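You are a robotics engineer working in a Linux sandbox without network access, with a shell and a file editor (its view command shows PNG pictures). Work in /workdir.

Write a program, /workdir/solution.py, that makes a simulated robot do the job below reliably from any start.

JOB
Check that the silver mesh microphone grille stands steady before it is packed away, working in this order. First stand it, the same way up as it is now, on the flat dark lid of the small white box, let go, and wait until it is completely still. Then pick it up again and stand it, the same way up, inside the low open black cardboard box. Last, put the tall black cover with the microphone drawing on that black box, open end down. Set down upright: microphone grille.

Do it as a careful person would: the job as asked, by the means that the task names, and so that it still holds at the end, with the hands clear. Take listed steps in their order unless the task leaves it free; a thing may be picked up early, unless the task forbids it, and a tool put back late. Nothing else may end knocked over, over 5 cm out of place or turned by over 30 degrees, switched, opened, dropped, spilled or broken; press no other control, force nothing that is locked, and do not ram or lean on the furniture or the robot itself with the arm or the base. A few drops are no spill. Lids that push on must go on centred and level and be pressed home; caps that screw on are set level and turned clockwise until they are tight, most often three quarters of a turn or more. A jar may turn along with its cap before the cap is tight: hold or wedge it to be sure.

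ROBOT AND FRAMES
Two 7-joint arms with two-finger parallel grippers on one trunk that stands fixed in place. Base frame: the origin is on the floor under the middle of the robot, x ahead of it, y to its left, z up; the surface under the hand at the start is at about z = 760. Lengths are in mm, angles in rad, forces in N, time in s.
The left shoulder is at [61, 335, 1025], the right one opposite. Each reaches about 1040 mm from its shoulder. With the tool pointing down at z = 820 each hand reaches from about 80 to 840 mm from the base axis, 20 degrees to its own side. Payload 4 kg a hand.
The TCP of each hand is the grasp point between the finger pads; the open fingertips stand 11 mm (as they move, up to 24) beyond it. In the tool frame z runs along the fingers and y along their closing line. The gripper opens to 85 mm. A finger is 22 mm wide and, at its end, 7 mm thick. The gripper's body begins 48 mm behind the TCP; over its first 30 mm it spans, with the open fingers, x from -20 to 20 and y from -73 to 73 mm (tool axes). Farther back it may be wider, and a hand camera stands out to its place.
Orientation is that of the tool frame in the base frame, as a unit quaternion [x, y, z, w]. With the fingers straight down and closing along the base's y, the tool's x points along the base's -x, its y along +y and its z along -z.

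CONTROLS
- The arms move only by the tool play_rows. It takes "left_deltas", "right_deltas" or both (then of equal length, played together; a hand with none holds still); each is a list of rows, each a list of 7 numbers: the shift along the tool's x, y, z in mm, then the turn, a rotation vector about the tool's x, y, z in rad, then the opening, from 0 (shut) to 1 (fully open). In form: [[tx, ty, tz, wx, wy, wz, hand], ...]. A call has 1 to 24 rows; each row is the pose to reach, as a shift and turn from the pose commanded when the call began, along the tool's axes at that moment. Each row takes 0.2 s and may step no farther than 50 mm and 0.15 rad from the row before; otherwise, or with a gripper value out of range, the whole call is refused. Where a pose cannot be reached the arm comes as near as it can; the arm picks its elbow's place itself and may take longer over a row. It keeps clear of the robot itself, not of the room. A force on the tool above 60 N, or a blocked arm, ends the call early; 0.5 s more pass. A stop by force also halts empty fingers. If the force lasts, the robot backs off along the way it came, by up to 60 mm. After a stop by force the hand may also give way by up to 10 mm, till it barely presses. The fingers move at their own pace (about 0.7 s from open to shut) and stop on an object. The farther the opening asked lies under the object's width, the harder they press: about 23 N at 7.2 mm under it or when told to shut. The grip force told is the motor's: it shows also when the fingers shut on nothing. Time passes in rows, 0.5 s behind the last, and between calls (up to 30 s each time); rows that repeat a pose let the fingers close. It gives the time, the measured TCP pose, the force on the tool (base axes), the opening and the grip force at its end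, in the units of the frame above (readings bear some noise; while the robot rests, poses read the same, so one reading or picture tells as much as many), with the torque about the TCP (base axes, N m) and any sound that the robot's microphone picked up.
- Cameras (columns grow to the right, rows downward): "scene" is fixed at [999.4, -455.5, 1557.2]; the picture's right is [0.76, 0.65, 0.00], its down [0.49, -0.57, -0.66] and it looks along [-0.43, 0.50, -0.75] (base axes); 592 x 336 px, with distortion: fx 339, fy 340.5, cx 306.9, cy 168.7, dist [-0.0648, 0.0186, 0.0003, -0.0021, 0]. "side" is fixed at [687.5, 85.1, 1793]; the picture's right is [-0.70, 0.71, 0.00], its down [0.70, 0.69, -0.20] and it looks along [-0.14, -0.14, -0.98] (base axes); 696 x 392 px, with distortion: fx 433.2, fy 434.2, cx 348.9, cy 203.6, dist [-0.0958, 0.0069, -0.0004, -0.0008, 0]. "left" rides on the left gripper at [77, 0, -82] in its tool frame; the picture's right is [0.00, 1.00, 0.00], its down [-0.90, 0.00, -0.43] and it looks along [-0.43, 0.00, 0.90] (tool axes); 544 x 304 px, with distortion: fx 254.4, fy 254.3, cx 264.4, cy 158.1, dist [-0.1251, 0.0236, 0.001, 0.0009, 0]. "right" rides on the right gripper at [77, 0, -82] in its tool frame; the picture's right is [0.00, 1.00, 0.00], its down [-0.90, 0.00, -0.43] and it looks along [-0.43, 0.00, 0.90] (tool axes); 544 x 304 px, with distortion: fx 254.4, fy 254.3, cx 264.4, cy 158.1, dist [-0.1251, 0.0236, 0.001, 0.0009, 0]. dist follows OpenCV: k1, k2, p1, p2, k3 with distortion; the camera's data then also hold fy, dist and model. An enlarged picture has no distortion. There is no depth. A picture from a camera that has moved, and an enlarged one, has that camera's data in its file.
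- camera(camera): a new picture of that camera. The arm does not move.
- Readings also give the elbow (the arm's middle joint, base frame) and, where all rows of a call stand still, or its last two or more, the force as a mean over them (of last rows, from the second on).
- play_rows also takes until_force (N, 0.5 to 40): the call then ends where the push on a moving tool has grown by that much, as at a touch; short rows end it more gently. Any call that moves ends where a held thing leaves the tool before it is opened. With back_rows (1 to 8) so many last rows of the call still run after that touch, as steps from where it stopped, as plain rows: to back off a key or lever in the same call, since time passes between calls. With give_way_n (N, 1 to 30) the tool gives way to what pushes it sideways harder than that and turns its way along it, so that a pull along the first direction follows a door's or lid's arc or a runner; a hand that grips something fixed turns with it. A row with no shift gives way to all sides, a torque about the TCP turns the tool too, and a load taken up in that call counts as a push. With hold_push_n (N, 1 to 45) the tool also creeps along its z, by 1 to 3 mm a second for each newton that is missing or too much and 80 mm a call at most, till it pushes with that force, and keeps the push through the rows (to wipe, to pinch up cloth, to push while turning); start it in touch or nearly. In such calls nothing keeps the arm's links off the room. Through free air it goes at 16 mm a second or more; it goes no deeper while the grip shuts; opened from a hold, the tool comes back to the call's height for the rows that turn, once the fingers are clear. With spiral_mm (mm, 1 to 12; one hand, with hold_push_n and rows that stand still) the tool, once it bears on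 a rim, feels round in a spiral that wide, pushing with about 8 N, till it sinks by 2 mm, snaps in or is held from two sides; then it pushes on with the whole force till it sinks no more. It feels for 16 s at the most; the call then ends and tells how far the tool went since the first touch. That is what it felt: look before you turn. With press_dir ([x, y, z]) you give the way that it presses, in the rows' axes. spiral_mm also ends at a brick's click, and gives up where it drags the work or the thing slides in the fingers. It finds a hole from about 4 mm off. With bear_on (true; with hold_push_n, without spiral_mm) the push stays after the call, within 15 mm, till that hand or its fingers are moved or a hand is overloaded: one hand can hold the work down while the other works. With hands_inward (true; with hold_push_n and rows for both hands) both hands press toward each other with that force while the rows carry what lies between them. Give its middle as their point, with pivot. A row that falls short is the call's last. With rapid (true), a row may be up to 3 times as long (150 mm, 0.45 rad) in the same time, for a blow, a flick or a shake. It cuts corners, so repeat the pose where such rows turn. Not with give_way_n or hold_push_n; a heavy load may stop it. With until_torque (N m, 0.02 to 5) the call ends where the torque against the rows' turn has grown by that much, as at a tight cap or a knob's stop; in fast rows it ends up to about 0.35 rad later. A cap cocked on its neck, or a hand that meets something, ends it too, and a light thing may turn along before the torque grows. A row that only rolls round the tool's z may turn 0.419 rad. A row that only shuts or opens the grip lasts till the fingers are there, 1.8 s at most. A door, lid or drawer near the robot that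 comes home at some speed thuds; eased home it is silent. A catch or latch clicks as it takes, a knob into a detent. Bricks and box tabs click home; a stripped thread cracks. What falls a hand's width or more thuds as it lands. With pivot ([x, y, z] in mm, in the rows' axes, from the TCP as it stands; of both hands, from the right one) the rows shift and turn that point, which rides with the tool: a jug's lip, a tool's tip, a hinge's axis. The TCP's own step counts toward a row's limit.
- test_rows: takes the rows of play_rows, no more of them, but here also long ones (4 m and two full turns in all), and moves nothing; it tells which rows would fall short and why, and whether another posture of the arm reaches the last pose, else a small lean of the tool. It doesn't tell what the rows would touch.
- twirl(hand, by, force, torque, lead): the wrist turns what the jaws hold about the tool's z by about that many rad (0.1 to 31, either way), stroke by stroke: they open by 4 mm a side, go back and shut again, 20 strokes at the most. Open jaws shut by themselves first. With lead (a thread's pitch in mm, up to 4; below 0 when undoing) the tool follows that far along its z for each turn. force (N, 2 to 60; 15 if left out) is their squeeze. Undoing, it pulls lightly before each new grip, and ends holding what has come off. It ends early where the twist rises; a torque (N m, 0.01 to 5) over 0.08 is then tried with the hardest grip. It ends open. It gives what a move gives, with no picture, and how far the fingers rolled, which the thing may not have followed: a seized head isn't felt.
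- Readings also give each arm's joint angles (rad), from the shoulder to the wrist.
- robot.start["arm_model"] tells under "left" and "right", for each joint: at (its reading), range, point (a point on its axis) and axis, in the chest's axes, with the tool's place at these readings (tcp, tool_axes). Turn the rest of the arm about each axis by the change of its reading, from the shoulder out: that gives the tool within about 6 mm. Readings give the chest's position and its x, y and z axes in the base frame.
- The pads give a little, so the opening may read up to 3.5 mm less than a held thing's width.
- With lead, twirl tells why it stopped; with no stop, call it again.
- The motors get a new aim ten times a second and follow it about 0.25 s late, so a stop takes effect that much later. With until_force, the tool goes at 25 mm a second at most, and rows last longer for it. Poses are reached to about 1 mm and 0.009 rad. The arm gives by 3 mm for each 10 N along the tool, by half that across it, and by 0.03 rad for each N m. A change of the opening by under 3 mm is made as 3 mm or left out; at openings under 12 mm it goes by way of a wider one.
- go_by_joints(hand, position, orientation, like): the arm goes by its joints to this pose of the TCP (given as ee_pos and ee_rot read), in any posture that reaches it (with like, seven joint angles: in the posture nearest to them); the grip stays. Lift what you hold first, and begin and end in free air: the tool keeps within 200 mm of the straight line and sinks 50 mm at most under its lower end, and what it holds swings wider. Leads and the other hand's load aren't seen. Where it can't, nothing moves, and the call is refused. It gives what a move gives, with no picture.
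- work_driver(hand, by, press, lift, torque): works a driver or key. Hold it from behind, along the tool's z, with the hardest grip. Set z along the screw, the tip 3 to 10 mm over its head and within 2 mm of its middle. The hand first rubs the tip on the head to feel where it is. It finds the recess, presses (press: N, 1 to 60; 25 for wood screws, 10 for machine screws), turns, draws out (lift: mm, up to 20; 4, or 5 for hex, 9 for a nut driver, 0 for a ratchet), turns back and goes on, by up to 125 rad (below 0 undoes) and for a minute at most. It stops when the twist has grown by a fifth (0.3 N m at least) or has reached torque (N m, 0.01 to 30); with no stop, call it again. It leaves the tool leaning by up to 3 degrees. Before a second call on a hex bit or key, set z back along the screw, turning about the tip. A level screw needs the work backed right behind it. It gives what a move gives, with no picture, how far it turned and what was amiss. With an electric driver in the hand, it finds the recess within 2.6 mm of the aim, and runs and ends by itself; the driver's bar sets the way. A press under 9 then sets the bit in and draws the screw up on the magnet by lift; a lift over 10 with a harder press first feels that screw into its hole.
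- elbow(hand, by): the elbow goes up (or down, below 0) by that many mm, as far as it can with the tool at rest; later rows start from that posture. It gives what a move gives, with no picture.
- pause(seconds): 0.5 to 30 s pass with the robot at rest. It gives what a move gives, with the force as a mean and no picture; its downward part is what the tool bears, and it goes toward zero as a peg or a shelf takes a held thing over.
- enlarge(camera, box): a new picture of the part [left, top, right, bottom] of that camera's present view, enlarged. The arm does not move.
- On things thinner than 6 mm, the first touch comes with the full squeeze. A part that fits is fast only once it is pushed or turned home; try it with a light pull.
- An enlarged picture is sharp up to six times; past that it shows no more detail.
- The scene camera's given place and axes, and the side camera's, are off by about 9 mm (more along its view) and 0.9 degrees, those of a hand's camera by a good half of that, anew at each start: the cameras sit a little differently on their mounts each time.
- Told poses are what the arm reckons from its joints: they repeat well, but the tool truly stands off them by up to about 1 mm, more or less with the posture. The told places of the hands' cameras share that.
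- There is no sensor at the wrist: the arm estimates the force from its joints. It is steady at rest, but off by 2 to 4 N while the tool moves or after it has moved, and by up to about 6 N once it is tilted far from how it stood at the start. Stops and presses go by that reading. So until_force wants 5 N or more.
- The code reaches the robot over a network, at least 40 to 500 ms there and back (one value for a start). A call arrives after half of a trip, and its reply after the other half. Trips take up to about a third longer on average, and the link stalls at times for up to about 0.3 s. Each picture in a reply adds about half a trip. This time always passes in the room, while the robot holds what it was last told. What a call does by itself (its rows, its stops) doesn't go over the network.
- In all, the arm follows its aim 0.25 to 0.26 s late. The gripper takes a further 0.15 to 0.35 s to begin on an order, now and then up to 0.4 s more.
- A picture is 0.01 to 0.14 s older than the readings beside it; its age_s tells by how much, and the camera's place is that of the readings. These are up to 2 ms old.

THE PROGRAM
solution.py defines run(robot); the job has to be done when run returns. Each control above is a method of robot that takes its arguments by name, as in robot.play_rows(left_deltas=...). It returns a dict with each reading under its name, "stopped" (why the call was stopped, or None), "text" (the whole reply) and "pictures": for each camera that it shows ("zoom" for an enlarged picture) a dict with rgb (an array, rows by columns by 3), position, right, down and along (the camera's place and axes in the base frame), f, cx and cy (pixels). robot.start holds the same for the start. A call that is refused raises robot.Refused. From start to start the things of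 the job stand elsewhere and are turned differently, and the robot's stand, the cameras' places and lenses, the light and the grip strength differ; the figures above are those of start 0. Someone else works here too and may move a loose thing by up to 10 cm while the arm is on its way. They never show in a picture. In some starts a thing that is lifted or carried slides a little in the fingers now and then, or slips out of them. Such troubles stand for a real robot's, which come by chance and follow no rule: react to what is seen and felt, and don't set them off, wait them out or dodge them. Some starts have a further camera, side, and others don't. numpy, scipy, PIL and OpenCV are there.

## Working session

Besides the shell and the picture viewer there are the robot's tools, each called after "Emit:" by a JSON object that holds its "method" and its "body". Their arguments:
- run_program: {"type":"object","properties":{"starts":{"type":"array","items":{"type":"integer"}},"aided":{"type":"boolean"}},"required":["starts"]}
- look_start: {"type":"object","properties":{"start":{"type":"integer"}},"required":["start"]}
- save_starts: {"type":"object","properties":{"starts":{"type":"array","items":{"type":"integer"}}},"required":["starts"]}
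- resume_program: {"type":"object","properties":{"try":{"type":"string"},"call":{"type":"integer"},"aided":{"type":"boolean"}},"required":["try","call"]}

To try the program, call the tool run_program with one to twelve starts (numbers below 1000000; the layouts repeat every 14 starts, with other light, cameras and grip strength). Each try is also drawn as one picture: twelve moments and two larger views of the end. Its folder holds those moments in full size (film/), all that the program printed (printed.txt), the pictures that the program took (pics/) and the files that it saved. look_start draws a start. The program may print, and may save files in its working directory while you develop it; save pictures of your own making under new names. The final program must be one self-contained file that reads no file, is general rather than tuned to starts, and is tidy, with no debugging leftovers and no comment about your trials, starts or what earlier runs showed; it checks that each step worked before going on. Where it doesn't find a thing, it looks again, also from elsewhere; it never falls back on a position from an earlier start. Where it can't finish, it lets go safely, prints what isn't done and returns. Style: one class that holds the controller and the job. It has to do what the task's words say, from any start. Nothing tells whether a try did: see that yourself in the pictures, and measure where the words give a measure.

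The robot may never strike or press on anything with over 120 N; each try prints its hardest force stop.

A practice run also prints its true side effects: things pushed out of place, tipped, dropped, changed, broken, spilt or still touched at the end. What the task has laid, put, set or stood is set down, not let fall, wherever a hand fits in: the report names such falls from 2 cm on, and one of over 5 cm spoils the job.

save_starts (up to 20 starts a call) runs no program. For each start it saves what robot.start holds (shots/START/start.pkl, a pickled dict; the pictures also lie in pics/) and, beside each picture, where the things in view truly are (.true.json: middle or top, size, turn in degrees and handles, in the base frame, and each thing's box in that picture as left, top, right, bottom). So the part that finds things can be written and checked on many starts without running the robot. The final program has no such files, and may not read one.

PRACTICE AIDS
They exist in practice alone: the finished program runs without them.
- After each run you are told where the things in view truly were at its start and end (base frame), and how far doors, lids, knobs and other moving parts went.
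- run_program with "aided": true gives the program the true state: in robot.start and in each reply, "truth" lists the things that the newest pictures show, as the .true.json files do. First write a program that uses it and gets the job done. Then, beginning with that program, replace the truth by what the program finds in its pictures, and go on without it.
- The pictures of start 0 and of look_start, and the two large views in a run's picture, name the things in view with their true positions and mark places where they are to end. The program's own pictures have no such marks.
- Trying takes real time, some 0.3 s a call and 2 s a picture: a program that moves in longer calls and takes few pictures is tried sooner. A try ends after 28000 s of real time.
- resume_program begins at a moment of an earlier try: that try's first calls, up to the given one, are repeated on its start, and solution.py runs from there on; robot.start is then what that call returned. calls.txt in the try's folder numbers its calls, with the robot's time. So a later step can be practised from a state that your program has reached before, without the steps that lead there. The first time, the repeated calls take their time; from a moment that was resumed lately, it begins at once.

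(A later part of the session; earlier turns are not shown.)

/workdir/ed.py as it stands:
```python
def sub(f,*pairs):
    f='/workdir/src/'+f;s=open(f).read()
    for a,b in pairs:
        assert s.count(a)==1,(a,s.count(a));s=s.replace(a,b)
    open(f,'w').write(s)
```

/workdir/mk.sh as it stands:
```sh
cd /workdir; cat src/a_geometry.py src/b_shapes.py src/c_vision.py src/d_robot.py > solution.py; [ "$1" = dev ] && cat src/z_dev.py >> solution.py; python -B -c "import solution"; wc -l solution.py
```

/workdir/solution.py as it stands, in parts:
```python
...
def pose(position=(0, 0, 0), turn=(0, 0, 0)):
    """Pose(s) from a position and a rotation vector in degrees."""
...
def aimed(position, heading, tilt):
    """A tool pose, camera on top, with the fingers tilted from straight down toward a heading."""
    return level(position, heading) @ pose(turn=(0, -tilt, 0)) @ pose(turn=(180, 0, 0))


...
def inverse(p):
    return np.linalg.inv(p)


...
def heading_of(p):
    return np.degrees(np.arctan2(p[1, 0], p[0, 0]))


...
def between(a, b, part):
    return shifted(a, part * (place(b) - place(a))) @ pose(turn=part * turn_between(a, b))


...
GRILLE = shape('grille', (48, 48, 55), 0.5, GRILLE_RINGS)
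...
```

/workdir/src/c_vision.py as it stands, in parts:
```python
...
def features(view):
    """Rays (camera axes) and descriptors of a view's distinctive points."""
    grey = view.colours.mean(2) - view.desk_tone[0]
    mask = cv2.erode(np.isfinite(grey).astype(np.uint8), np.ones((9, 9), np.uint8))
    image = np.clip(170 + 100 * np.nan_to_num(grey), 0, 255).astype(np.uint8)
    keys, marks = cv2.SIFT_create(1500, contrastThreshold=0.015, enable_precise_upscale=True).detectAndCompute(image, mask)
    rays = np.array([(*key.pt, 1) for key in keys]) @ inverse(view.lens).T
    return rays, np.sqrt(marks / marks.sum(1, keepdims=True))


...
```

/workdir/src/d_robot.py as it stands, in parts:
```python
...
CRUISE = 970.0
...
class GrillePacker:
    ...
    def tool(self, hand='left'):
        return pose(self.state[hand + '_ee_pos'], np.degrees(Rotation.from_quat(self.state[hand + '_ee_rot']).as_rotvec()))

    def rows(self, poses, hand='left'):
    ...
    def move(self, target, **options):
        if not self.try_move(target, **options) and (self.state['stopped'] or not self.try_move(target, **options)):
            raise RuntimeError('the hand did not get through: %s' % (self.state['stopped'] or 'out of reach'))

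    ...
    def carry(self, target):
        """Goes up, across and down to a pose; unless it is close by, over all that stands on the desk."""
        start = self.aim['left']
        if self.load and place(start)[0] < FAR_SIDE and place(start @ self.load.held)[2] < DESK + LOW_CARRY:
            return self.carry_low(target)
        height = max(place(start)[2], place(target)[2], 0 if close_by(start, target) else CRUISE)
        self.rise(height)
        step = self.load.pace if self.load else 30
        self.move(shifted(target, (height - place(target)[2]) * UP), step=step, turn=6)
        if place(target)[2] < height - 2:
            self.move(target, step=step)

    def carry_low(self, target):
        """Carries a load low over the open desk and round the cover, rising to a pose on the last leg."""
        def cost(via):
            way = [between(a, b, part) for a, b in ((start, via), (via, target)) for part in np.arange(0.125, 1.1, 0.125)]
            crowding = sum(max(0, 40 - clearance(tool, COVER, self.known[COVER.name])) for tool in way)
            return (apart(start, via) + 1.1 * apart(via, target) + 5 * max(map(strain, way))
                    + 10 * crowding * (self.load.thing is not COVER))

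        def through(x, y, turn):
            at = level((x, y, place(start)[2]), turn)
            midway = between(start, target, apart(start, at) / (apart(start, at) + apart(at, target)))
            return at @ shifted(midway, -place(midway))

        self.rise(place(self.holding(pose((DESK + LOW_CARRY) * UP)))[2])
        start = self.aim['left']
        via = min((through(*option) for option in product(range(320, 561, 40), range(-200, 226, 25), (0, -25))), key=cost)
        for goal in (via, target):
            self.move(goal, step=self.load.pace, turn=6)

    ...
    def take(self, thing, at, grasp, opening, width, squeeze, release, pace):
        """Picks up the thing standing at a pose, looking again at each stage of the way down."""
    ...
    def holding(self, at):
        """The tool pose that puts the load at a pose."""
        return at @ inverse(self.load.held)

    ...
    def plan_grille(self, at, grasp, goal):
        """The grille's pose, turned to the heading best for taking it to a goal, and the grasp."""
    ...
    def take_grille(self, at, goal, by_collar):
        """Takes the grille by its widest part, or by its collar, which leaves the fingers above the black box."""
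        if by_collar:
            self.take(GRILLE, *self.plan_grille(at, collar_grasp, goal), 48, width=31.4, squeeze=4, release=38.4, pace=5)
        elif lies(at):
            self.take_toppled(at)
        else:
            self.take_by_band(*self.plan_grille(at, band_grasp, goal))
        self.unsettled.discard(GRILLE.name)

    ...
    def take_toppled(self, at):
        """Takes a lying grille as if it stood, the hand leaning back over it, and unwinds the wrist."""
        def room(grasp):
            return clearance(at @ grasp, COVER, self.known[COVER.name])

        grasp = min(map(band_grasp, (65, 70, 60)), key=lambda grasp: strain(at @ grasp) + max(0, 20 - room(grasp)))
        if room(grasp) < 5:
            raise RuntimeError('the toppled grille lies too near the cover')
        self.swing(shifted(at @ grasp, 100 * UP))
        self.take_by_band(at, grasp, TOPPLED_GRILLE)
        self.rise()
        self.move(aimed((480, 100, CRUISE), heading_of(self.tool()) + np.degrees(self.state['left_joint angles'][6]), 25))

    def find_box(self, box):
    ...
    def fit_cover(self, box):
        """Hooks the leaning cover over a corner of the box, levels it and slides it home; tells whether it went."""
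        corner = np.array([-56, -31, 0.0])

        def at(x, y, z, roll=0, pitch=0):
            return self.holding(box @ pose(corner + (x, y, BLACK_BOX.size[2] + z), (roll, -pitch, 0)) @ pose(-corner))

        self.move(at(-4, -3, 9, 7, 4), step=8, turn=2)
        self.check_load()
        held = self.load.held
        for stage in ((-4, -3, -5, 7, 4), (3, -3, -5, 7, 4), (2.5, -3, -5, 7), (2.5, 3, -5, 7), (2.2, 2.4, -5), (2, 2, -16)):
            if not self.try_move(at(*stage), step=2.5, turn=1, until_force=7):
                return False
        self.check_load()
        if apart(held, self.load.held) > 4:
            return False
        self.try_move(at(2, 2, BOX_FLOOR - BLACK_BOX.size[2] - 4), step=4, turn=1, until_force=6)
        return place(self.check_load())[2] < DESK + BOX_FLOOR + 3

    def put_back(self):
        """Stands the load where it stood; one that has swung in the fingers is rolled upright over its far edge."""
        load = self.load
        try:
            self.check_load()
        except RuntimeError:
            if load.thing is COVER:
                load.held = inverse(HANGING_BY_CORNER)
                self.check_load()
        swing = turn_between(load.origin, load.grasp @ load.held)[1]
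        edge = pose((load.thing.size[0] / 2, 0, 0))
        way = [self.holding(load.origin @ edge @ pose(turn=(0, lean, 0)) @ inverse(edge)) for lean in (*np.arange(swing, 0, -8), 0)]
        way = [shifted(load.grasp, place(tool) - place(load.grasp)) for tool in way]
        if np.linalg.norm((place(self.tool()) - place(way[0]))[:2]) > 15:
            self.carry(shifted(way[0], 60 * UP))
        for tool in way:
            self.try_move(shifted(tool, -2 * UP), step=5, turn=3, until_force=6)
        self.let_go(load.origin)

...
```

```bash
cd /workdir && cp -r src src_040 && cat > tidy1.py <<'EOF'
from ed import sub
sub('c_vision.py',
("""    keys, marks = cv2.SIFT_create(1500, contrastThreshold=0.015, enable_precise_upscale=True).detectAndCompute(image, mask)
""","""    sift = cv2.SIFT_create(1500, contrastThreshold=0.015, enable_precise_upscale=True)
    keys, marks = sift.detectAndCompute(image, mask)
"""))
sub('d_robot.py',
("""        return pose(self.state[hand + '_ee_pos'], np.degrees(Rotation.from_quat(self.state[hand + '_ee_rot']).as_rotvec()))
""","""        turn = Rotation.from_quat(self.state[hand + '_ee_rot']).as_rotvec()
        return pose(self.state[hand + '_ee_pos'], np.degrees(turn))
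"""),
("""            way = [between(a, b, part) for a, b in ((start, via), (via, target)) for part in np.arange(0.125, 1.1, 0.125)]
""","""            way = [between(a, b, eighths / 8) for a, b in ((start, via), (via, target)) for eighths in range(1, 9)]
"""),
("""        via = min((through(*option) for option in product(range(320, 561, 40), range(-200, 226, 25), (0, -25))), key=cost)
""","""        options = product(range(320, 561, 40), range(-200, 226, 25), (0, -25))
        via = min((through(*option) for option in options), key=cost)
"""),
("""            self.take(GRILLE, *self.plan_grille(at, collar_grasp, goal), 48, width=31.4, squeeze=4, release=38.4, pace=5)
""","""            at, grasp = self.plan_grille(at, collar_grasp, goal)
            self.take(GRILLE, at, grasp, 48, width=31.4, squeeze=4, release=38.4, pace=5)
"""),
("""        self.move(aimed((480, 100, CRUISE), heading_of(self.tool()) + np.degrees(self.state['left_joint angles'][6]), 25))
""","""        unwound = heading_of(self.tool()) + np.degrees(self.state['left_joint angles'][6])
        self.move(aimed((480, 100, CRUISE), unwound, 25))
"""),
("""        for stage in ((-4, -3, -5, 7, 4), (3, -3, -5, 7, 4), (2.5, -3, -5, 7), (2.5, 3, -5, 7), (2.2, 2.4, -5), (2, 2, -16)):
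""","""        for stage in ((-4, -3, -5, 7, 4), (3, -3, -5, 7, 4), (2.5, -3, -5, 7), (2.5, 3, -5, 7),
                      (2.2, 2.4, -5), (2, 2, -16)):
"""),
("""        way = [self.holding(load.origin @ edge @ pose(turn=(0, lean, 0)) @ inverse(edge)) for lean in (*np.arange(swing, 0, -8), 0)]
""","""        leans = *np.arange(swing, 0, -8), 0
        way = [self.holding(load.origin @ edge @ pose(turn=(0, lean, 0)) @ inverse(edge)) for lean in leans]
"""),
('''"""Goes up, across and down to a pose; unless it is close by, over all that stands on the desk."""''',
 '''"""Goes up, across and down to a pose, over all that stands between; a load just off the desk stays low."""'''),
)
EOF
python tidy1.py && awk 'length>120 {print FILENAME": "FNR": "length}' src/[a-d]_*.py; sh mk.sh; cp solution.py solution_final_a.py; grep -n -i "truth\|pickle\|open(\|debug\|start 0\|trial" solution.py; ls
```

```text
1167 solution.py
__pycache__
aided2.py
b1.py
b2.py
b2.sh
b3.py
b4.py
b5.py
b6.py
base.py
cal.py
dv.py
e1.py
ed.py
exp8.py
exp9.py
h1.py
h10.py
h2.py
h3.py
h4.py
h5.py
h6.py
h7.py
h8.py
h9.py
keep_016_dev.py
kin.py
lg.sh
lib.py
mk.sh
mkload.py
mkres.py
mont.py
o1.txt
o2.txt
pics
q1.py
q2.py
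q3.py
q4.py
q5.py
q6.py
q7.py
q8.py
runs
shots
sl.py
sm.py
solution.py
solution_final_a.py
src
src_024
src_026
src_038
src_040
st.py
st2.py
st3.py
st4.py
start0
t1.py
t2.py
t3.py
t4.py
t5.py
t6.py
tidy1.py
tst1.sh
tst2.sh
tst3.sh
v
y_lay2.py
```

Emit:
{"method": "run_program", "body": {"starts": [66,67,68,69,70,71,72,73,74,75,76,77], "aided": false}}

```text
start 66: the program ran to its end; ended at 228 s after 163 calls; force stops 0; side effects: none; picture: runs/041_start66/film.png
truly, at the start (base frame, mm): microphone grille middle [384.0, 81.0, 787.0], turned 144.0 degrees; cable box lid middle [868.0, -138.0, 807.0], turned -112.0 degrees; microphone box top [893.0, -45.0, 764.0], turned -115.0 degrees; microphone box lid middle [485.0, -84.0, 823.0], turned -8.0 degrees; microphone box middle [893.0, -45.0, 785.0], turned -115.0 degrees; earphone case lid middle [430.0, 400.0, 779.0], turned to -0.0 degrees (shut 0.0, open 120.0); high a piano key middle [681.0, 33.0, 783.0], turned to -0.0 degrees (shut 0.0, open 4.0); high b piano key middle [671.0, 13.0, 783.0], turned to -0.0 degrees (shut 0.0, open 4.0); top c piano key middle [662.0, -4.0, 783.0], turned to -0.0 degrees (shut 0.0, open 4.0); high g piano key middle [693.0, 50.0, 783.0], turned to -0.0 degrees (shut 0.0, open 4.0); earphone case middle [430.0, 400.0, 766.0], turned -90.0 degrees; mouse pad middle [653.0, 284.0, 761.0], turned -118.0 degrees; high f piano key middle [709.0, 64.0, 783.0], turned to -0.0 degrees (shut 0.0, open 4.0); music keyboard cord middle [621.0, -137.0, 768.0]; high a sharp piano key middle [697.0, 8.0, 787.0], turned to -0.0 degrees (shut 0.0, open 4.0); high e piano key middle [720.0, 79.0, 783.0], turned to -0.0 degrees (shut 0.0, open 4.0)
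truly, at the end (base frame, mm): microphone grille middle [883.0, -38.0, 791.0], turned -159.0 degrees; cable box lid middle [868.0, -138.0, 807.0], turned -112.0 degrees; microphone box top [897.0, -45.0, 764.0], turned -116.0 degrees; microphone box lid middle [897.0, -45.0, 827.0], turned 64.0 degrees; microphone box middle [897.0, -45.0, 785.0], turned -116.0 degrees; high a piano key middle [681.0, 33.0, 783.0], turned to -0.0 degrees (shut 0.0, open 4.0); high g piano key middle [693.0, 50.0, 783.0], turned to -0.0 degrees (shut 0.0, open 4.0); high b piano key middle [671.0, 13.0, 783.0], turned to -0.0 degrees (shut 0.0, open 4.0); high a sharp piano key middle [697.0, 8.0, 787.0], turned to -0.0 degrees (shut 0.0, open 4.0); high g sharp piano key middle [710.0, 25.0, 787.0], turned to -0.0 degrees (shut 0.0, open 4.0); top c piano key middle [662.0, -4.0, 783.0], turned to -0.0 degrees (shut 0.0, open 4.0); high f piano key middle [709.0, 64.0, 783.0], turned to -0.0 degrees (shut 0.0, open 4.0); high f sharp piano key middle [722.0, 41.0, 787.0], turned to -0.0 degrees (shut 0.0, open 4.0); high e piano key middle [720.0, 79.0, 783.0], turned to -0.0 degrees (shut 0.0, open 4.0); high d piano key middle [730.0, 99.0, 783.0], turned to -0.0 degrees (shut 0.0, open 4.0); high d sharp piano key middle [746.0, 74.0, 787.0], turned to -0.0 degrees (shut 0.0, open 4.0)
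truly, parts that move: earphone case lid turns from 0 (shut) to 120 (open) degrees: -0 at the start, -0 to -0 on the way, -0 at the end; high a piano key turns from 0 (shut) to 4 (open) degrees: -0 at the start, -0 to -0 on the way, -0 at the end; high b piano key turns from 0 (shut) to 4 (open) degrees: -0 at the start, -0 to -0 on the way, -0 at the end; top c piano key turns from 0 (shut) to 4 (open) degrees: -0 at the start, -0 to -0 on the way, -0 at the end; high g piano key turns from 0 (shut) to 4 (open) degrees: -0 at the start, -0 to -0 on the way, -0 at the end; high f piano key turns from 0 (shut) to 4 (open) degrees: -0 at the start, -0 to -0 on the way, -0 at the end; high a sharp piano key turns from 0 (shut) to 4 (open) degrees: -0 at the start, -0 to -0 on the way, -0 at the end; high e piano key turns from 0 (shut) to 4 (open) degrees: -0 at the start, -0 to -0 on the way, -0 at the end
Done: the grille stood steady and is packed under its cover.

start 67: the program ran to its end; ended at 342 s after 208 calls; force stops 0; side effects: none; picture: runs/041_start67/film.png
truly, at the start (base frame, mm): microphone grille middle [416.0, 24.0, 787.0], turned 146.0 degrees; cable box lid middle [868.0, -88.0, 807.0], turned -112.0 degrees; microphone box top [893.0, 5.0, 764.0], turned -115.0 degrees; microphone box lid middle [515.0, -15.0, 823.0], turned -19.0 degrees; microphone box middle [893.0, 5.0, 785.0], turned -115.0 degrees; high a piano key middle [681.0, 83.0, 783.0], turned to -0.0 degrees (shut 0.0, open 4.0); high g piano key middle [693.0, 100.0, 783.0], turned to -0.0 degrees (shut 0.0, open 4.0); high b piano key middle [671.0, 63.0, 783.0], turned to -0.0 degrees (shut 0.0, open 4.0); top c piano key middle [662.0, 46.0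, 783.0], turned to -0.0 degrees (shut 0.0, open 4.0); high f piano key middle [709.0, 114.0, 783.0], turned to -0.0 degrees (shut 0.0, open 4.0); high e piano key middle [720.0, 129.0, 783.0], turned to -0.0 degrees (shut 0.0, open 4.0); high a sharp piano key middle [697.0, 58.0, 787.0], turned to -0.0 degrees (shut 0.0, open 4.0); high d piano key middle [730.0, 149.0, 783.0], turned to -0.0 degrees (shut 0.0, open 4.0); high g sharp piano key middle [710.0, 75.0, 787.0], turned to -0.0 degrees (shut 0.0, open 4.0); sticky note middle [834.0, 301.0, 1002.0], turned -112.0 degrees; high f sharp piano key middle [722.0, 91.0, 787.0], turned to -0.0 degrees (shut 0.0, open 4.0)
truly, at the end (base frame, mm): microphone grille middle [883.0, 11.0, 791.0], turned -171.0 degrees; cable box lid middle [868.0, -88.0, 807.0], turned -112.0 degrees; microphone box top [897.0, 6.0, 764.0], turned -115.0 degrees; microphone box lid middle [898.0, 6.0, 827.0], turned 65.0 degrees; microphone box middle [897.0, 6.0, 785.0], turned -115.0 degrees; high a piano key middle [681.0, 83.0, 783.0], turned to -0.0 degrees (shut 0.0, open 4.0); high g piano key middle [693.0, 100.0, 783.0], turned to -0.0 degrees (shut 0.0, open 4.0); high b piano key middle [671.0, 63.0, 783.0], turned to -0.0 degrees (shut 0.0, open 4.0); high a sharp piano key middle [697.0, 58.0, 787.0], turned to -0.0 degrees (shut 0.0, open 4.0); high g sharp piano key middle [710.0, 75.0, 787.0], turned to -0.0 degrees (shut 0.0, open 4.0); top c piano key middle [662.0, 46.0, 783.0], turned to -0.0 degrees (shut 0.0, open 4.0); high f piano key middle [709.0, 114.0, 783.0], turned to -0.0 degrees (shut 0.0, open 4.0); high f sharp piano key middle [722.0, 91.0, 787.0], turned to -0.0 degrees (shut 0.0, open 4.0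); high e piano key middle [720.0, 129.0, 783.0], turned to -0.0 degrees (shut 0.0, open 4.0); high d piano key middle [730.0, 149.0, 783.0], turned to -0.0 degrees (shut 0.0, open 4.0); high d sharp piano key middle [746.0, 124.0, 787.0], turned to -0.0 degrees (shut 0.0, open 4.0)
truly, parts that move: high a piano key turns from 0 (shut) to 4 (open) degrees: -0 at the start, -0 to -0 on the way, -0 at the end; high g piano key turns from 0 (shut) to 4 (open) degrees: -0 at the start, -0 to -0 on the way, -0 at the end; high b piano key turns from 0 (shut) to 4 (open) degrees: -0 at the start, -0 to -0 on the way, -0 at the end; top c piano key turns from 0 (shut) to 4 (open) degrees: -0 at the start, -0 to -0 on the way, -0 at the end; high f piano key turns from 0 (shut) to 4 (open) degrees: -0 at the start, -0 to -0 on the way, -0 at the end; high e piano key turns from 0 (shut) to 4 (open) degrees: -0 at the start, -0 to -0 on the way, -0 at the end; high a sharp piano key turns from 0 (shut) to 4 (open) degrees: -0 at the start, -0 to -0 on the way, -0 at the end; high d piano key turns from 0 (shut) to 4 (open) degrees: -0 at the start, -0 to -0 on the way, -0 at the end
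Setback: the hand did not get through: stopped in row 5 (left hand): the held thing left the tool; the commanded pose is now the measured one
Done: the grille stood steady and is packed under its cover.

start 68: the program ran to its end; ended at 285 s after 172 calls; force stops 0; side effects: none; picture: runs/041_start68/film.png
truly, at the start (base frame, mm): microphone grille middle [351.0, 171.0, 787.0], turned -150.0 degrees; cable box lid middle [868.0, -37.0, 807.0], turned -112.0 degrees; microphone box top [893.0, 55.0, 764.0], turned -115.0 degrees; microphone box lid middle [482.0, -70.0, 823.0], turned 139.0 degrees; microphone box middle [893.0, 55.0, 785.0], turned -115.0 degrees; music keyboard cord middle [621.0, -37.0, 768.0]; earphone case lid middle [430.0, 500.0, 779.0], turned to -0.0 degrees (shut 0.0, open 120.0); top c piano key middle [662.0, 96.0, 783.0], turned to -0.0 degrees (shut 0.0, open 4.0); high b piano key middle [671.0, 114.0, 783.0], turned to -0.0 degrees (shut 0.0, open 4.0); high a piano key middle [681.0, 133.0, 783.0], turned to -0.0 degrees (shut 0.0, open 4.0)
truly, at the end (base frame, mm): microphone grille middle [884.0, 62.0, 791.0], turned -80.0 degrees; cable box lid middle [868.0, -38.0, 807.0], turned -112.0 degrees; microphone box top [897.0, 56.0, 764.0], turned -115.0 degrees; microphone box lid middle [898.0, 56.0, 827.0], turned -115.0 degrees; microphone box middle [897.0, 56.0, 785.0], turned -115.0 degrees; high a piano key middle [681.0, 133.0, 783.0], turned to -0.0 degrees (shut 0.0, open 4.0); high g piano key middle [693.0, 150.0, 783.0], turned to -0.0 degrees (shut 0.0, open 4.0); high b piano key middle [671.0, 114.0, 783.0], turned to -0.0 degrees (shut 0.0, open 4.0); high a sharp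 piano key middle [697.0, 108.0, 787.0], turned to -0.0 degrees (shut 0.0, open 4.0); high g sharp piano key middle [710.0, 125.0, 787.0], turned to -0.0 degrees (shut 0.0, open 4.0); high f piano key middle [709.0, 165.0, 783.0], turned to -0.0 degrees (shut 0.0, open 4.0); top c piano key middle [662.0, 96.0, 783.0], turned to -0.0 degrees (shut 0.0, open 4.0); high f sharp piano key middle [722.0, 141.0, 787.0], turned to -0.0 degrees (shut 0.0, open 4.0); high e piano key middle [720.0, 179.0, 783.0], turned to -0.0 degrees (shut 0.0, open 4.0); high d piano key middle [730.0, 199.0, 783.0], turned to -0.0 degrees (shut 0.0, open 4.0); high d sharp piano key middle [746.0, 174.0, 787.0], turned to -0.0 degrees (shut 0.0, open 4.0)
truly, parts that move: earphone case lid turns from 0 (shut) to 120 (open) degrees: -0 at the start, -0 to -0 on the way, -0 at the end; top c piano key turns from 0 (shut) to 4 (open) degrees: -0 at the start, -0 to -0 on the way, -0 at the end; high b piano key turns from 0 (shut) to 4 (open) degrees: -0 at the start, -0 to -0 on the way, -0 at the end; high a piano key turns from 0 (shut) to 4 (open) degrees: -0 at the start, -0 to -0 on the way, -0 at the end; high g piano key turns from 0 (shut) to 4 (open) degrees: -0 at the start, -0 to -0 on the way, -0 at the end; high a sharp piano key turns from 0 (shut) to 4 (open) degrees: -0 at the start, -0 to -0 on the way, -0 at the end; high g sharp piano key turns from 0 (shut) to 4 (open) degrees: -0 at the start, -0 to -0 on the way, -0 at the end; high f piano key turns from 0 (shut) to 4 (open) degrees: -0 at the start, -0 to -0 on the way, -0 at the end
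Done: the grille stood steady and is packed under its cover.

start 69: the program ran to its end; ended at 236 s after 191 calls; force stops 0; side effects: none; picture: runs/041_start69/film.png
truly, at the start (base frame, mm): microphone grille middle [285.0, -6.0, 787.0], turned -7.0 degrees; cable box lid middle [868.0, -138.0, 807.0], turned -112.0 degrees; microphone box top [893.0, -45.0, 764.0], turned -115.0 degrees; microphone box lid middle [478.0, -126.0, 823.0], turned -1.0 degrees; microphone box middle [893.0, -45.0, 785.0], turned -115.0 degrees; earphone case lid middle [430.0, 400.0, 779.0], turned to -0.0 degrees (shut 0.0, open 120.0); earphone case middle [430.0, 400.0, 766.0], turned -90.0 degrees; sticky note middle [834.0, 251.0, 1002.0], turned -112.0 degrees; mouse pad middle [653.0, 284.0, 761.0], turned -118.0 degrees; high a piano key middle [681.0, 33.0, 783.0], turned to -0.0 degrees (shut 0.0, open 4.0); high b piano key middle [671.0, 13.0, 783.0], turned to -0.0 degrees (shut 0.0, open 4.0); top c piano key middle [662.0, -4.0, 783.0], turned to -0.0 degrees (shut 0.0, open 4.0); high g piano key middle [693.0, 50.0, 783.0], turned to -0.0 degrees (shut 0.0, open 4.0); high f piano key middle [709.0, 64.0, 783.0], turned to -0.0 degrees (shut 0.0, open 4.0); high e piano key middle [720.0, 79.0, 783.0], turned to -0.0 degrees (shut 0.0, open 4.0); high a sharp piano key middle [697.0, 8.0, 787.0], turned to -0.0 degrees (shut 0.0, open 4.0)
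truly, at the end (base frame, mm): microphone grille middle [879.0, -35.0, 791.0], turned 79.0 degrees; cable box lid middle [868.0, -137.0, 807.0], turned -112.0 degrees; microphone box top [895.0, -43.0, 764.0], turned -114.0 degrees; microphone box lid middle [896.0, -44.0, 827.0], turned 66.0 degrees; microphone box middle [895.0, -43.0, 785.0], turned -114.0 degrees; high a piano key middle [681.0, 33.0, 783.0], turned to -0.0 degrees (shut 0.0, open 4.0); high g piano key middle [693.0, 50.0, 783.0], turned to -0.0 degrees (shut 0.0, open 4.0); high b piano key middle [671.0, 13.0, 783.0], turned to -0.0 degrees (shut 0.0, open 4.0); high a sharp piano key middle [697.0, 8.0, 787.0], turned to -0.0 degrees (shut 0.0, open 4.0); high g sharp piano key middle [710.0, 25.0, 787.0], turned to -0.0 degrees (shut 0.0, open 4.0); high f piano key middle [709.0, 64.0, 783.0], turned to -0.0 degrees (shut 0.0, open 4.0); top c piano key middle [662.0, -4.0, 783.0], turned to -0.0 degrees (shut 0.0, open 4.0); high f sharp piano key middle [722.0, 41.0, 787.0], turned to -0.0 degrees (shut 0.0, open 4.0); high e piano key middle [720.0, 79.0, 783.0], turned to -0.0 degrees (shut 0.0, open 4.0); high d piano key middle [730.0, 99.0, 783.0], turned to -0.0 degrees (shut 0.0, open 4.0); high d sharp piano key middle [746.0, 74.0, 787.0], turned to -0.0 degrees (shut 0.0, open 4.0)
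truly, parts that move: earphone case lid turns from 0 (shut) to 120 (open) degrees: -0 at the start, -0 to -0 on the way, -0 at the end; high a piano key turns from 0 (shut) to 4 (open) degrees: -0 at the start, -0 to -0 on the way, -0 at the end; high b piano key turns from 0 (shut) to 4 (open) degrees: -0 at the start, -0 to -0 on the way, -0 at the end; top c piano key turns from 0 (shut) to 4 (open) degrees: -0 at the start, -0 to -0 on the way, -0 at the end; high g piano key turns from 0 (shut) to 4 (open) degrees: -0 at the start, -0 to -0 on the way, -0 at the end; high f piano key turns from 0 (shut) to 4 (open) degrees: -0 at the start, -0 to -0 on the way, -0 at the end; high e piano key turns from 0 (shut) to 4 (open) degrees: -0 at the start, -0 to -0 on the way, -0 at the end; high a sharp piano key turns from 0 (shut) to 4 (open) degrees: -0 at the start, -0 to -0 on the way, -0 at the end
Done: the grille stood steady and is packed under its cover.

start 70: the program ran to its end; ended at 345 s after 207 calls; force stops 0; side effects: none; picture: runs/041_start70/film.png
truly, at the start (base frame, mm): microphone grille middle [462.0, 9.0, 787.0], turned -81.0 degrees; cable box lid middle [868.0, -88.0, 807.0], turned -112.0 degrees; microphone box top [893.0, 5.0, 764.0], turned -115.0 degrees; microphone box lid middle [480.0, -93.0, 823.0], turned -113.0 degrees; microphone box middle [893.0, 5.0, 785.0], turned -115.0 degrees; music keyboard cord middle [621.0, -87.0, 768.0]; sticky note middle [834.0, 301.0, 1002.0], turned -112.0 degrees; high a piano key middle [681.0, 83.0, 783.0], turned to -0.0 degrees (shut 0.0, open 4.0); high g piano key middle [693.0, 100.0, 783.0], turned to -0.0 degrees (shut 0.0, open 4.0); high b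 piano key middle [671.0, 63.0, 783.0], turned to -0.0 degrees (shut 0.0, open 4.0); mouse pad middle [653.0, 334.0, 761.0], turned -118.0 degrees; high f piano key middle [709.0, 114.0, 783.0], turned to -0.0 degrees (shut 0.0, open 4.0); top c piano key middle [662.0, 46.0, 783.0], turned to -0.0 degrees (shut 0.0, open 4.0); high e piano key middle [720.0, 129.0, 783.0], turned to -0.0 degrees (shut 0.0, open 4.0); high d piano key middle [730.0, 149.0, 783.0], turned to -0.0 degrees (shut 0.0, open 4.0); high a sharp piano key middle [697.0, 58.0, 787.0], turned to -0.0 degrees (shut 0.0, open 4.0)
truly, at the end (base frame, mm): microphone grille middle [884.0, 13.0, 791.0], turned -27.0 degrees; cable box lid middle [868.0, -88.0, 807.0], turned -112.0 degrees; microphone box top [897.0, 6.0, 764.0], turned -115.0 degrees; microphone box lid middle [896.0, 7.0, 827.0], turned -115.0 degrees; microphone box middle [897.0, 6.0, 785.0], turned -115.0 degrees; high a piano key middle [681.0, 83.0, 783.0], turned to -0.0 degrees (shut 0.0, open 4.0); high g piano key middle [693.0, 100.0, 783.0], turned to -0.0 degrees (shut 0.0, open 4.0); high b piano key middle [671.0, 63.0, 783.0], turned to -0.0 degrees (shut 0.0, open 4.0); high a sharp piano key middle [697.0, 58.0, 787.0], turned to -0.0 degrees (shut 0.0, open 4.0); high g sharp piano key middle [710.0, 75.0, 787.0], turned to -0.0 degrees (shut 0.0, open 4.0); high f piano key middle [709.0, 114.0, 783.0], turned to -0.0 degrees (shut 0.0, open 4.0); top c piano key middle [662.0, 46.0, 783.0], turned to -0.0 degrees (shut 0.0, open 4.0); high f sharp piano key middle [722.0, 91.0, 787.0], turned to -0.0 degrees (shut 0.0, open 4.0); high e piano key middle [720.0, 129.0, 783.0], turned to -0.0 degrees (shut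 0.0, open 4.0); high d piano key middle [730.0, 149.0, 783.0], turned to -0.0 degrees (shut 0.0, open 4.0); high d sharp piano key middle [746.0, 124.0, 787.0], turned to -0.0 degrees (shut 0.0, open 4.0)
truly, parts that move: high a piano key turns from 0 (shut) to 4 (open) degrees: -0 at the start, -0 to -0 on the way, -0 at the end; high g piano key turns from 0 (shut) to 4 (open) degrees: -0 at the start, -0 to -0 on the way, -0 at the end; high b piano key turns from 0 (shut) to 4 (open) degrees: -0 at the start, -0 to -0 on the way, -0 at the end; high f piano key turns from 0 (shut) to 4 (open) degrees: -0 at the start, -0 to -0 on the way, -0 at the end; top c piano key turns from 0 (shut) to 4 (open) degrees: -0 at the start, -0 to -0 on the way, -0 at the end; high e piano key turns from 0 (shut) to 4 (open) degrees: -0 at the start, -0 to -0 on the way, -0 at the end; high d piano key turns from 0 (shut) to 4 (open) degrees: -0 at the start, -0 to -0 on the way, -0 at the end; high a sharp piano key turns from 0 (shut) to 4 (open) degrees: -0 at the start, -0 to -0 on the way, -0 at the end
Setback: the hand did not get up: stopped in row 1 (left hand): the held thing left the tool; the commanded pose is now the measured one
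Done: the grille stood steady and is packed under its cover.

start 71: the program ran to its end; ended at 252 s after 161 calls; force stops 0; side effects: none; picture: runs/041_start71/film.png
truly, at the start (base frame, mm): microphone grille middle [332.0, 6.0, 787.0], turned 163.0 degrees; cable box lid middle [868.0, -138.0, 807.0], turned -112.0 degrees; microphone box top [893.0, -45.0, 764.0], turned -115.0 degrees; microphone box lid middle [488.0, -244.0, 823.0], turned -22.0 degrees; microphone box middle [893.0, -45.0, 785.0], turned -115.0 degrees; high b piano key middle [671.0, 13.0, 783.0], turned to -0.0 degrees (shut 0.0, open 4.0); top c piano key middle [662.0, -4.0, 783.0], turned to -0.0 degrees (shut 0.0, open 4.0); high a piano key middle [681.0, 33.0, 783.0], turned to -0.0 degrees (shut 0.0, open 4.0); high g piano key middle [693.0, 50.0, 783.0], turned to -0.0 degrees (shut 0.0, open 4.0); high f piano key middle [709.0, 64.0, 783.0], turned to -0.0 degrees (shut 0.0, open 4.0); high a sharp piano key middle [697.0, 8.0, 787.0], turned to -0.0 degrees (shut 0.0, open 4.0); earphone case lid middle [430.0, 400.0, 779.0], turned to -0.0 degrees (shut 0.0, open 120.0); high g sharp piano key middle [710.0, 25.0, 787.0], turned to -0.0 degrees (shut 0.0, open 4.0); high e piano key middle [720.0, 79.0, 783.0], turned to -0.0 degrees (shut 0.0, open 4.0); mouse pad middle [653.0, 284.0, 761.0], turned -118.0 degrees; high f sharp piano key middle [722.0, 41.0, 787.0], turned to -0.0 degrees (shut 0.0, open 4.0)
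truly, at the end (base frame, mm): microphone grille middle [883.0, -36.0, 791.0], turned -128.0 degrees; cable box lid middle [868.0, -138.0, 807.0], turned -112.0 degrees; microphone box top [897.0, -44.0, 764.0], turned -116.0 degrees; microphone box lid middle [897.0, -45.0, 827.0], turned 64.0 degrees; microphone box middle [897.0, -44.0, 785.0], turned -116.0 degrees; high a piano key middle [681.0, 33.0, 783.0], turned to -0.0 degrees (shut 0.0, open 4.0); high g piano key middle [693.0, 50.0, 783.0], turned to -0.0 degrees (shut 0.0, open 4.0); high b piano key middle [671.0, 13.0, 783.0], turned to -0.0 degrees (shut 0.0, open 4.0); high a sharp piano key middle [697.0, 8.0, 787.0], turned to -0.0 degrees (shut 0.0, open 4.0); high g sharp piano key middle [710.0, 25.0, 787.0], turned to -0.0 degrees (shut 0.0, open 4.0); top c piano key middle [662.0, -4.0, 783.0], turned to -0.0 degrees (shut 0.0, open 4.0); high f piano key middle [709.0, 64.0, 783.0], turned to -0.0 degrees (shut 0.0, open 4.0); high f sharp piano key middle [722.0, 41.0, 787.0], turned to -0.0 degrees (shut 0.0, open 4.0); high e piano key middle [720.0, 79.0, 783.0], turned to -0.0 degrees (shut 0.0, open 4.0); high d piano key middle [730.0, 99.0, 783.0], turned to -0.0 degrees (shut 0.0, open 4.0); high d sharp piano key middle [746.0, 74.0, 787.0], turned to -0.0 degrees (shut 0.0, open 4.0)
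truly, parts that move: high b piano key turns from 0 (shut) to 4 (open) degrees: -0 at the start, -0 to -0 on the way, -0 at the end; top c piano key turns from 0 (shut) to 4 (open) degrees: -0 at the start, -0 to -0 on the way, -0 at the end; high a piano key turns from 0 (shut) to 4 (open) degrees: -0 at the start, -0 to -0 on the way, -0 at the end; high g piano key turns from 0 (shut) to 4 (open) degrees: -0 at the start, -0 to -0 on the way, -0 at the end; high f piano key turns from 0 (shut) to 4 (open) degrees: -0 at the start, -0 to -0 on the way, -0 at the end; high a sharp piano key turns from 0 (shut) to 4 (open) degrees: -0 at the start, -0 to -0 on the way, -0 at the end; earphone case lid turns from 0 (shut) to 120 (open) degrees: -0 at the start, -0 to -0 on the way, -0 at the end; high g sharp piano key turns from 0 (shut) to 4 (open) degrees: -0 at the start, -0 to -0 on the way, -0 at the end
Done: the grille stood steady and is packed under its cover.

start 72: the program ran to its end; ended at 268 s after 170 calls; force stops 0; side effects: none; picture: runs/041_start72/film.png
truly, at the start (base frame, mm): microphone grille middle [247.0, 193.0, 787.0], turned 7.0 degrees; cable box lid middle [868.0, -88.0, 807.0], turned -112.0 degrees; microphone box top [893.0, 5.0, 764.0], turned -115.0 degrees; microphone box lid middle [496.0, -96.0, 823.0], turned 71.0 degrees; microphone box middle [893.0, 5.0, 785.0], turned -115.0 degrees; earphone case lid middle [430.0, 450.0, 779.0], turned to -0.0 degrees (shut 0.0, open 120.0); earphone case middle [430.0, 450.0, 766.0], turned -90.0 degrees; music keyboard cord middle [621.0, -87.0, 768.0]; mouse pad middle [653.0, 334.0, 761.0], turned -118.0 degrees; high a piano key middle [681.0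, 83.0, 783.0], turned to -0.0 degrees (shut 0.0, open 4.0); high b piano key middle [671.0, 63.0, 783.0], turned to -0.0 degrees (shut 0.0, open 4.0); top c piano key middle [662.0, 46.0, 783.0], turned to -0.0 degrees (shut 0.0, open 4.0); high g piano key middle [693.0, 100.0, 783.0], turned to -0.0 degrees (shut 0.0, open 4.0); high f piano key middle [709.0, 114.0, 783.0], turned to -0.0 degrees (shut 0.0, open 4.0); high e piano key middle [720.0, 129.0, 783.0], turned to -0.0 degrees (shut 0.0, open 4.0); high a sharp piano key middle [697.0, 58.0, 787.0], turned to -0.0 degrees (shut 0.0, open 4.0)
truly, at the end (base frame, mm): microphone grille middle [883.0, 15.0, 791.0], turned 91.0 degrees; cable box lid middle [868.0, -87.0, 807.0], turned -112.0 degrees; microphone box top [895.0, 7.0, 764.0], turned -115.0 degrees; microphone box lid middle [896.0, 6.0, 827.0], turned 65.0 degrees; microphone box middle [895.0, 7.0, 785.0], turned -115.0 degrees; high a piano key middle [681.0, 83.0, 783.0], turned to -0.0 degrees (shut 0.0, open 4.0); high g piano key middle [693.0, 100.0, 783.0], turned to -0.0 degrees (shut 0.0, open 4.0); high b piano key middle [671.0, 63.0, 783.0], turned to -0.0 degrees (shut 0.0, open 4.0); high a sharp piano key middle [697.0, 58.0, 787.0], turned to -0.0 degrees (shut 0.0, open 4.0); high g sharp piano key middle [710.0, 75.0, 787.0], turned to -0.0 degrees (shut 0.0, open 4.0); high f piano key middle [709.0, 114.0, 783.0], turned to -0.0 degrees (shut 0.0, open 4.0); top c piano key middle [662.0, 46.0, 783.0], turned to -0.0 degrees (shut 0.0, open 4.0); high f sharp piano key middle [722.0, 91.0, 787.0], turned to -0.0 degrees (shut 0.0, open 4.0); high e piano key middle [720.0, 129.0, 783.0], turned to -0.0 degrees (shut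 0.0, open 4.0); high d piano key middle [730.0, 149.0, 783.0], turned to -0.0 degrees (shut 0.0, open 4.0); high d sharp piano key middle [746.0, 124.0, 787.0], turned to -0.0 degrees (shut 0.0, open 4.0)
truly, parts that move: earphone case lid turns from 0 (shut) to 120 (open) degrees: -0 at the start, -0 to -0 on the way, -0 at the end; high a piano key turns from 0 (shut) to 4 (open) degrees: -0 at the start, -0 to -0 on the way, -0 at the end; high b piano key turns from 0 (shut) to 4 (open) degrees: -0 at the start, -0 to -0 on the way, -0 at the end; top c piano key turns from 0 (shut) to 4 (open) degrees: -0 at the start, -0 to -0 on the way, -0 at the end; high g piano key turns from 0 (shut) to 4 (open) degrees: -0 at the start, -0 to -0 on the way, -0 at the end; high f piano key turns from 0 (shut) to 4 (open) degrees: -0 at the start, -0 to -0 on the way, -0 at the end; high e piano key turns from 0 (shut) to 4 (open) degrees: -0 at the start, -0 to -0 on the way, -0 at the end; high a sharp piano key turns from 0 (shut) to 4 (open) degrees: -0 at the start, -0 to -0 on the way, -0 at the end
Done: the grille stood steady and is packed under its cover.

start 73: the program ran to its end; ended at 221 s after 171 calls; force stops 0; side effects: none; picture: runs/041_start73/film.png
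truly, at the start (base frame, mm): microphone grille middle [526.0, 42.0, 787.0], turned -144.0 degrees; cable box lid middle [868.0, -88.0, 807.0], turned -112.0 degrees; microphone box top [893.0, 5.0, 764.0], turned -115.0 degrees; microphone box lid middle [483.0, -177.0, 823.0], turned 164.0 degrees; microphone box middle [893.0, 5.0, 785.0], turned -115.0 degrees; sticky note middle [834.0, 301.0, 1002.0], turned -112.0 degrees; high a piano key middle [681.0, 83.0, 783.0], turned to -0.0 degrees (shut 0.0, open 4.0); high g piano key middle [693.0, 100.0, 783.0], turned to -0.0 degrees (shut 0.0, open 4.0); high b piano key middle [671.0, 63.0, 783.0], turned to -0.0 degrees (shut 0.0, open 4.0); mouse pad middle [653.0, 334.0, 761.0], turned -118.0 degrees; high f piano key middle [709.0, 114.0, 783.0], turned to -0.0 degrees (shut 0.0, open 4.0); top c piano key middle [662.0, 46.0, 783.0], turned to -0.0 degrees (shut 0.0, open 4.0); high e piano key middle [720.0, 129.0, 783.0], turned to -0.0 degrees (shut 0.0, open 4.0); music keyboard cord middle [621.0, -87.0, 768.0]; high d piano key middle [730.0, 149.0, 783.0], turned to -0.0 degrees (shut 0.0, open 4.0); high a sharp piano key middle [697.0, 58.0, 787.0], turned to -0.0 degrees (shut 0.0, open 4.0)
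truly, at the end (base frame, mm): microphone grille middle [882.0, 13.0, 791.0], turned -167.0 degrees; cable box lid middle [868.0, -88.0, 807.0], turned -112.0 degrees; microphone box top [896.0, 6.0, 764.0], turned -115.0 degrees; microphone box lid middle [896.0, 6.0, 827.0], turned -115.0 degrees; microphone box middle [896.0, 6.0, 785.0], turned -115.0 degrees; high a piano key middle [681.0, 83.0, 783.0], turned to -0.0 degrees (shut 0.0, open 4.0); high g piano key middle [693.0, 100.0, 783.0], turned to -0.0 degrees (shut 0.0, open 4.0); high b piano key middle [671.0, 63.0, 783.0], turned to -0.0 degrees (shut 0.0, open 4.0); high a sharp piano key middle [697.0, 58.0, 787.0], turned to -0.0 degrees (shut 0.0, open 4.0); top c piano key middle [662.0, 46.0, 783.0], turned to -0.0 degrees (shut 0.0, open 4.0); high g sharp piano key middle [710.0, 75.0, 787.0], turned to -0.0 degrees (shut 0.0, open 4.0); high f piano key middle [709.0, 114.0, 783.0], turned to -0.0 degrees (shut 0.0, open 4.0); high f sharp piano key middle [722.0, 91.0, 787.0], turned to -0.0 degrees (shut 0.0, open 4.0); high e piano key middle [720.0, 129.0, 783.0], turned to -0.0 degrees (shut 0.0, open 4.0); high d piano key middle [730.0, 149.0, 783.0], turned to -0.0 degrees (shut 0.0, open 4.0); high d sharp piano key middle [746.0, 124.0, 787.0], turned to -0.0 degrees (shut 0.0, open 4.0)
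truly, parts that move: high a piano key turns from 0 (shut) to 4 (open) degrees: -0 at the start, -0 to -0 on the way, -0 at the end; high g piano key turns from 0 (shut) to 4 (open) degrees: -0 at the start, -0 to -0 on the way, -0 at the end; high b piano key turns from 0 (shut) to 4 (open) degrees: -0 at the start, -0 to -0 on the way, -0 at the end; high f piano key turns from 0 (shut) to 4 (open) degrees: -0 at the start, -0 to -0 on the way, -0 at the end; top c piano key turns from 0 (shut) to 4 (open) degrees: -0 at the start, -0 to -0 on the way, -0 at the end; high e piano key turns from 0 (shut) to 4 (open) degrees: -0 at the start, -0 to -0 on the way, -0 at the end; high d piano key turns from 0 (shut) to 4 (open) degrees: -0 at the start, -0 to -0 on the way, -0 at the end; high a sharp piano key turns from 0 (shut) to 4 (open) degrees: -0 at the start, -0 to -0 on the way, -0 at the end
Done: the grille stood steady and is packed under its cover.

start 74: the program ran to its end; ended at 228 s after 160 calls; force stops 0; side effects: none; picture: runs/041_start74/film.png
truly, at the start (base frame, mm): microphone grille middle [356.0, 57.0, 787.0], turned -65.0 degrees; cable box lid middle [918.0, -138.0, 807.0], turned -112.0 degrees; microphone box top [943.0, -45.0, 764.0], turned -115.0 degrees; microphone box lid middle [543.0, -155.0, 823.0], turned 66.0 degrees; microphone box middle [943.0, -45.0, 785.0], turned -115.0 degrees; earphone case lid middle [480.0, 400.0, 779.0], turned to -0.0 degrees (shut 0.0, open 120.0); earphone case middle [480.0, 400.0, 766.0], turned -90.0 degrees; top c piano key middle [712.0, -4.0, 783.0], turned to -0.0 degrees (shut 0.0, open 4.0); high b piano key middle [721.0, 13.0, 783.0], turned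 to -0.0 degrees (shut 0.0, open 4.0); high a piano key middle [731.0, 33.0, 783.0], turned to -0.0 degrees (shut 0.0, open 4.0); high g piano key middle [743.0, 50.0, 783.0], turned to -0.0 degrees (shut 0.0, open 4.0); mouse pad middle [703.0, 284.0, 761.0], turned -118.0 degrees; high f piano key middle [759.0, 64.0, 783.0], turned to -0.0 degrees (shut 0.0, open 4.0); high a sharp piano key middle [747.0, 8.0, 787.0], turned to -0.0 degrees (shut 0.0, open 4.0); high e piano key middle [770.0, 79.0, 783.0], turned to -0.0 degrees (shut 0.0, open 4.0); high g sharp piano key middle [760.0, 25.0, 787.0], turned to -0.0 degrees (shut 0.0, open 4.0)
truly, at the end (base frame, mm): microphone grille middle [931.0, -38.0, 791.0], turned -5.0 degrees; cable box lid middle [918.0, -138.0, 807.0], turned -112.0 degrees; microphone box top [945.0, -44.0, 764.0], turned -115.0 degrees; microphone box lid middle [946.0, -44.0, 827.0], turned 65.0 degrees; microphone box middle [945.0, -44.0, 785.0], turned -115.0 degrees; high a piano key middle [731.0, 33.0, 783.0], turned to -0.0 degrees (shut 0.0, open 4.0); high b piano key middle [721.0, 13.0, 783.0], turned to -0.0 degrees (shut 0.0, open 4.0); high g piano key middle [743.0, 50.0, 783.0], turned to -0.0 degrees (shut 0.0, open 4.0); top c piano key middle [712.0, -4.0, 783.0], turned to -0.0 degrees (shut 0.0, open 4.0); high f piano key middle [759.0, 64.0, 783.0], turned to -0.0 degrees (shut 0.0, open 4.0); high a sharp piano key middle [747.0, 8.0, 787.0], turned to -0.0 degrees (shut 0.0, open 4.0); high g sharp piano key middle [760.0, 25.0, 787.0], turned to -0.0 degrees (shut 0.0, open 4.0); high e piano key middle [770.0, 79.0, 783.0], turned to -0.0 degrees (shut 0.0, open 4.0); high f sharp piano key middle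 [772.0, 41.0, 787.0], turned to -0.0 degrees (shut 0.0, open 4.0); high d piano key middle [780.0, 99.0, 783.0], turned to -0.0 degrees (shut 0.0, open 4.0); high d sharp piano key middle [796.0, 74.0, 787.0], turned to -0.0 degrees (shut 0.0, open 4.0)
truly, parts that move: earphone case lid turns from 0 (shut) to 120 (open) degrees: -0 at the start, -0 to -0 on the way, -0 at the end; top c piano key turns from 0 (shut) to 4 (open) degrees: -0 at the start, -0 to -0 on the way, -0 at the end; high b piano key turns from 0 (shut) to 4 (open) degrees: -0 at the start, -0 to -0 on the way, -0 at the end; high a piano key turns from 0 (shut) to 4 (open) degrees: -0 at the start, -0 to -0 on the way, -0 at the end; high g piano key turns from 0 (shut) to 4 (open) degrees: -0 at the start, -0 to -0 on the way, -0 at the end; high f piano key turns from 0 (shut) to 4 (open) degrees: -0 at the start, -0 to -0 on the way, -0 at the end; high a sharp piano key turns from 0 (shut) to 4 (open) degrees: -0 at the start, -0 to -0 on the way, -0 at the end; high e piano key turns from 0 (shut) to 4 (open) degrees: -0 at the start, -0 to -0 on the way, -0 at the end
Done: the grille stood steady and is packed under its cover.

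start 75: the program ran to its end; ended at 222 s after 168 calls; force stops 0; side effects: none; picture: runs/041_start75/film.png
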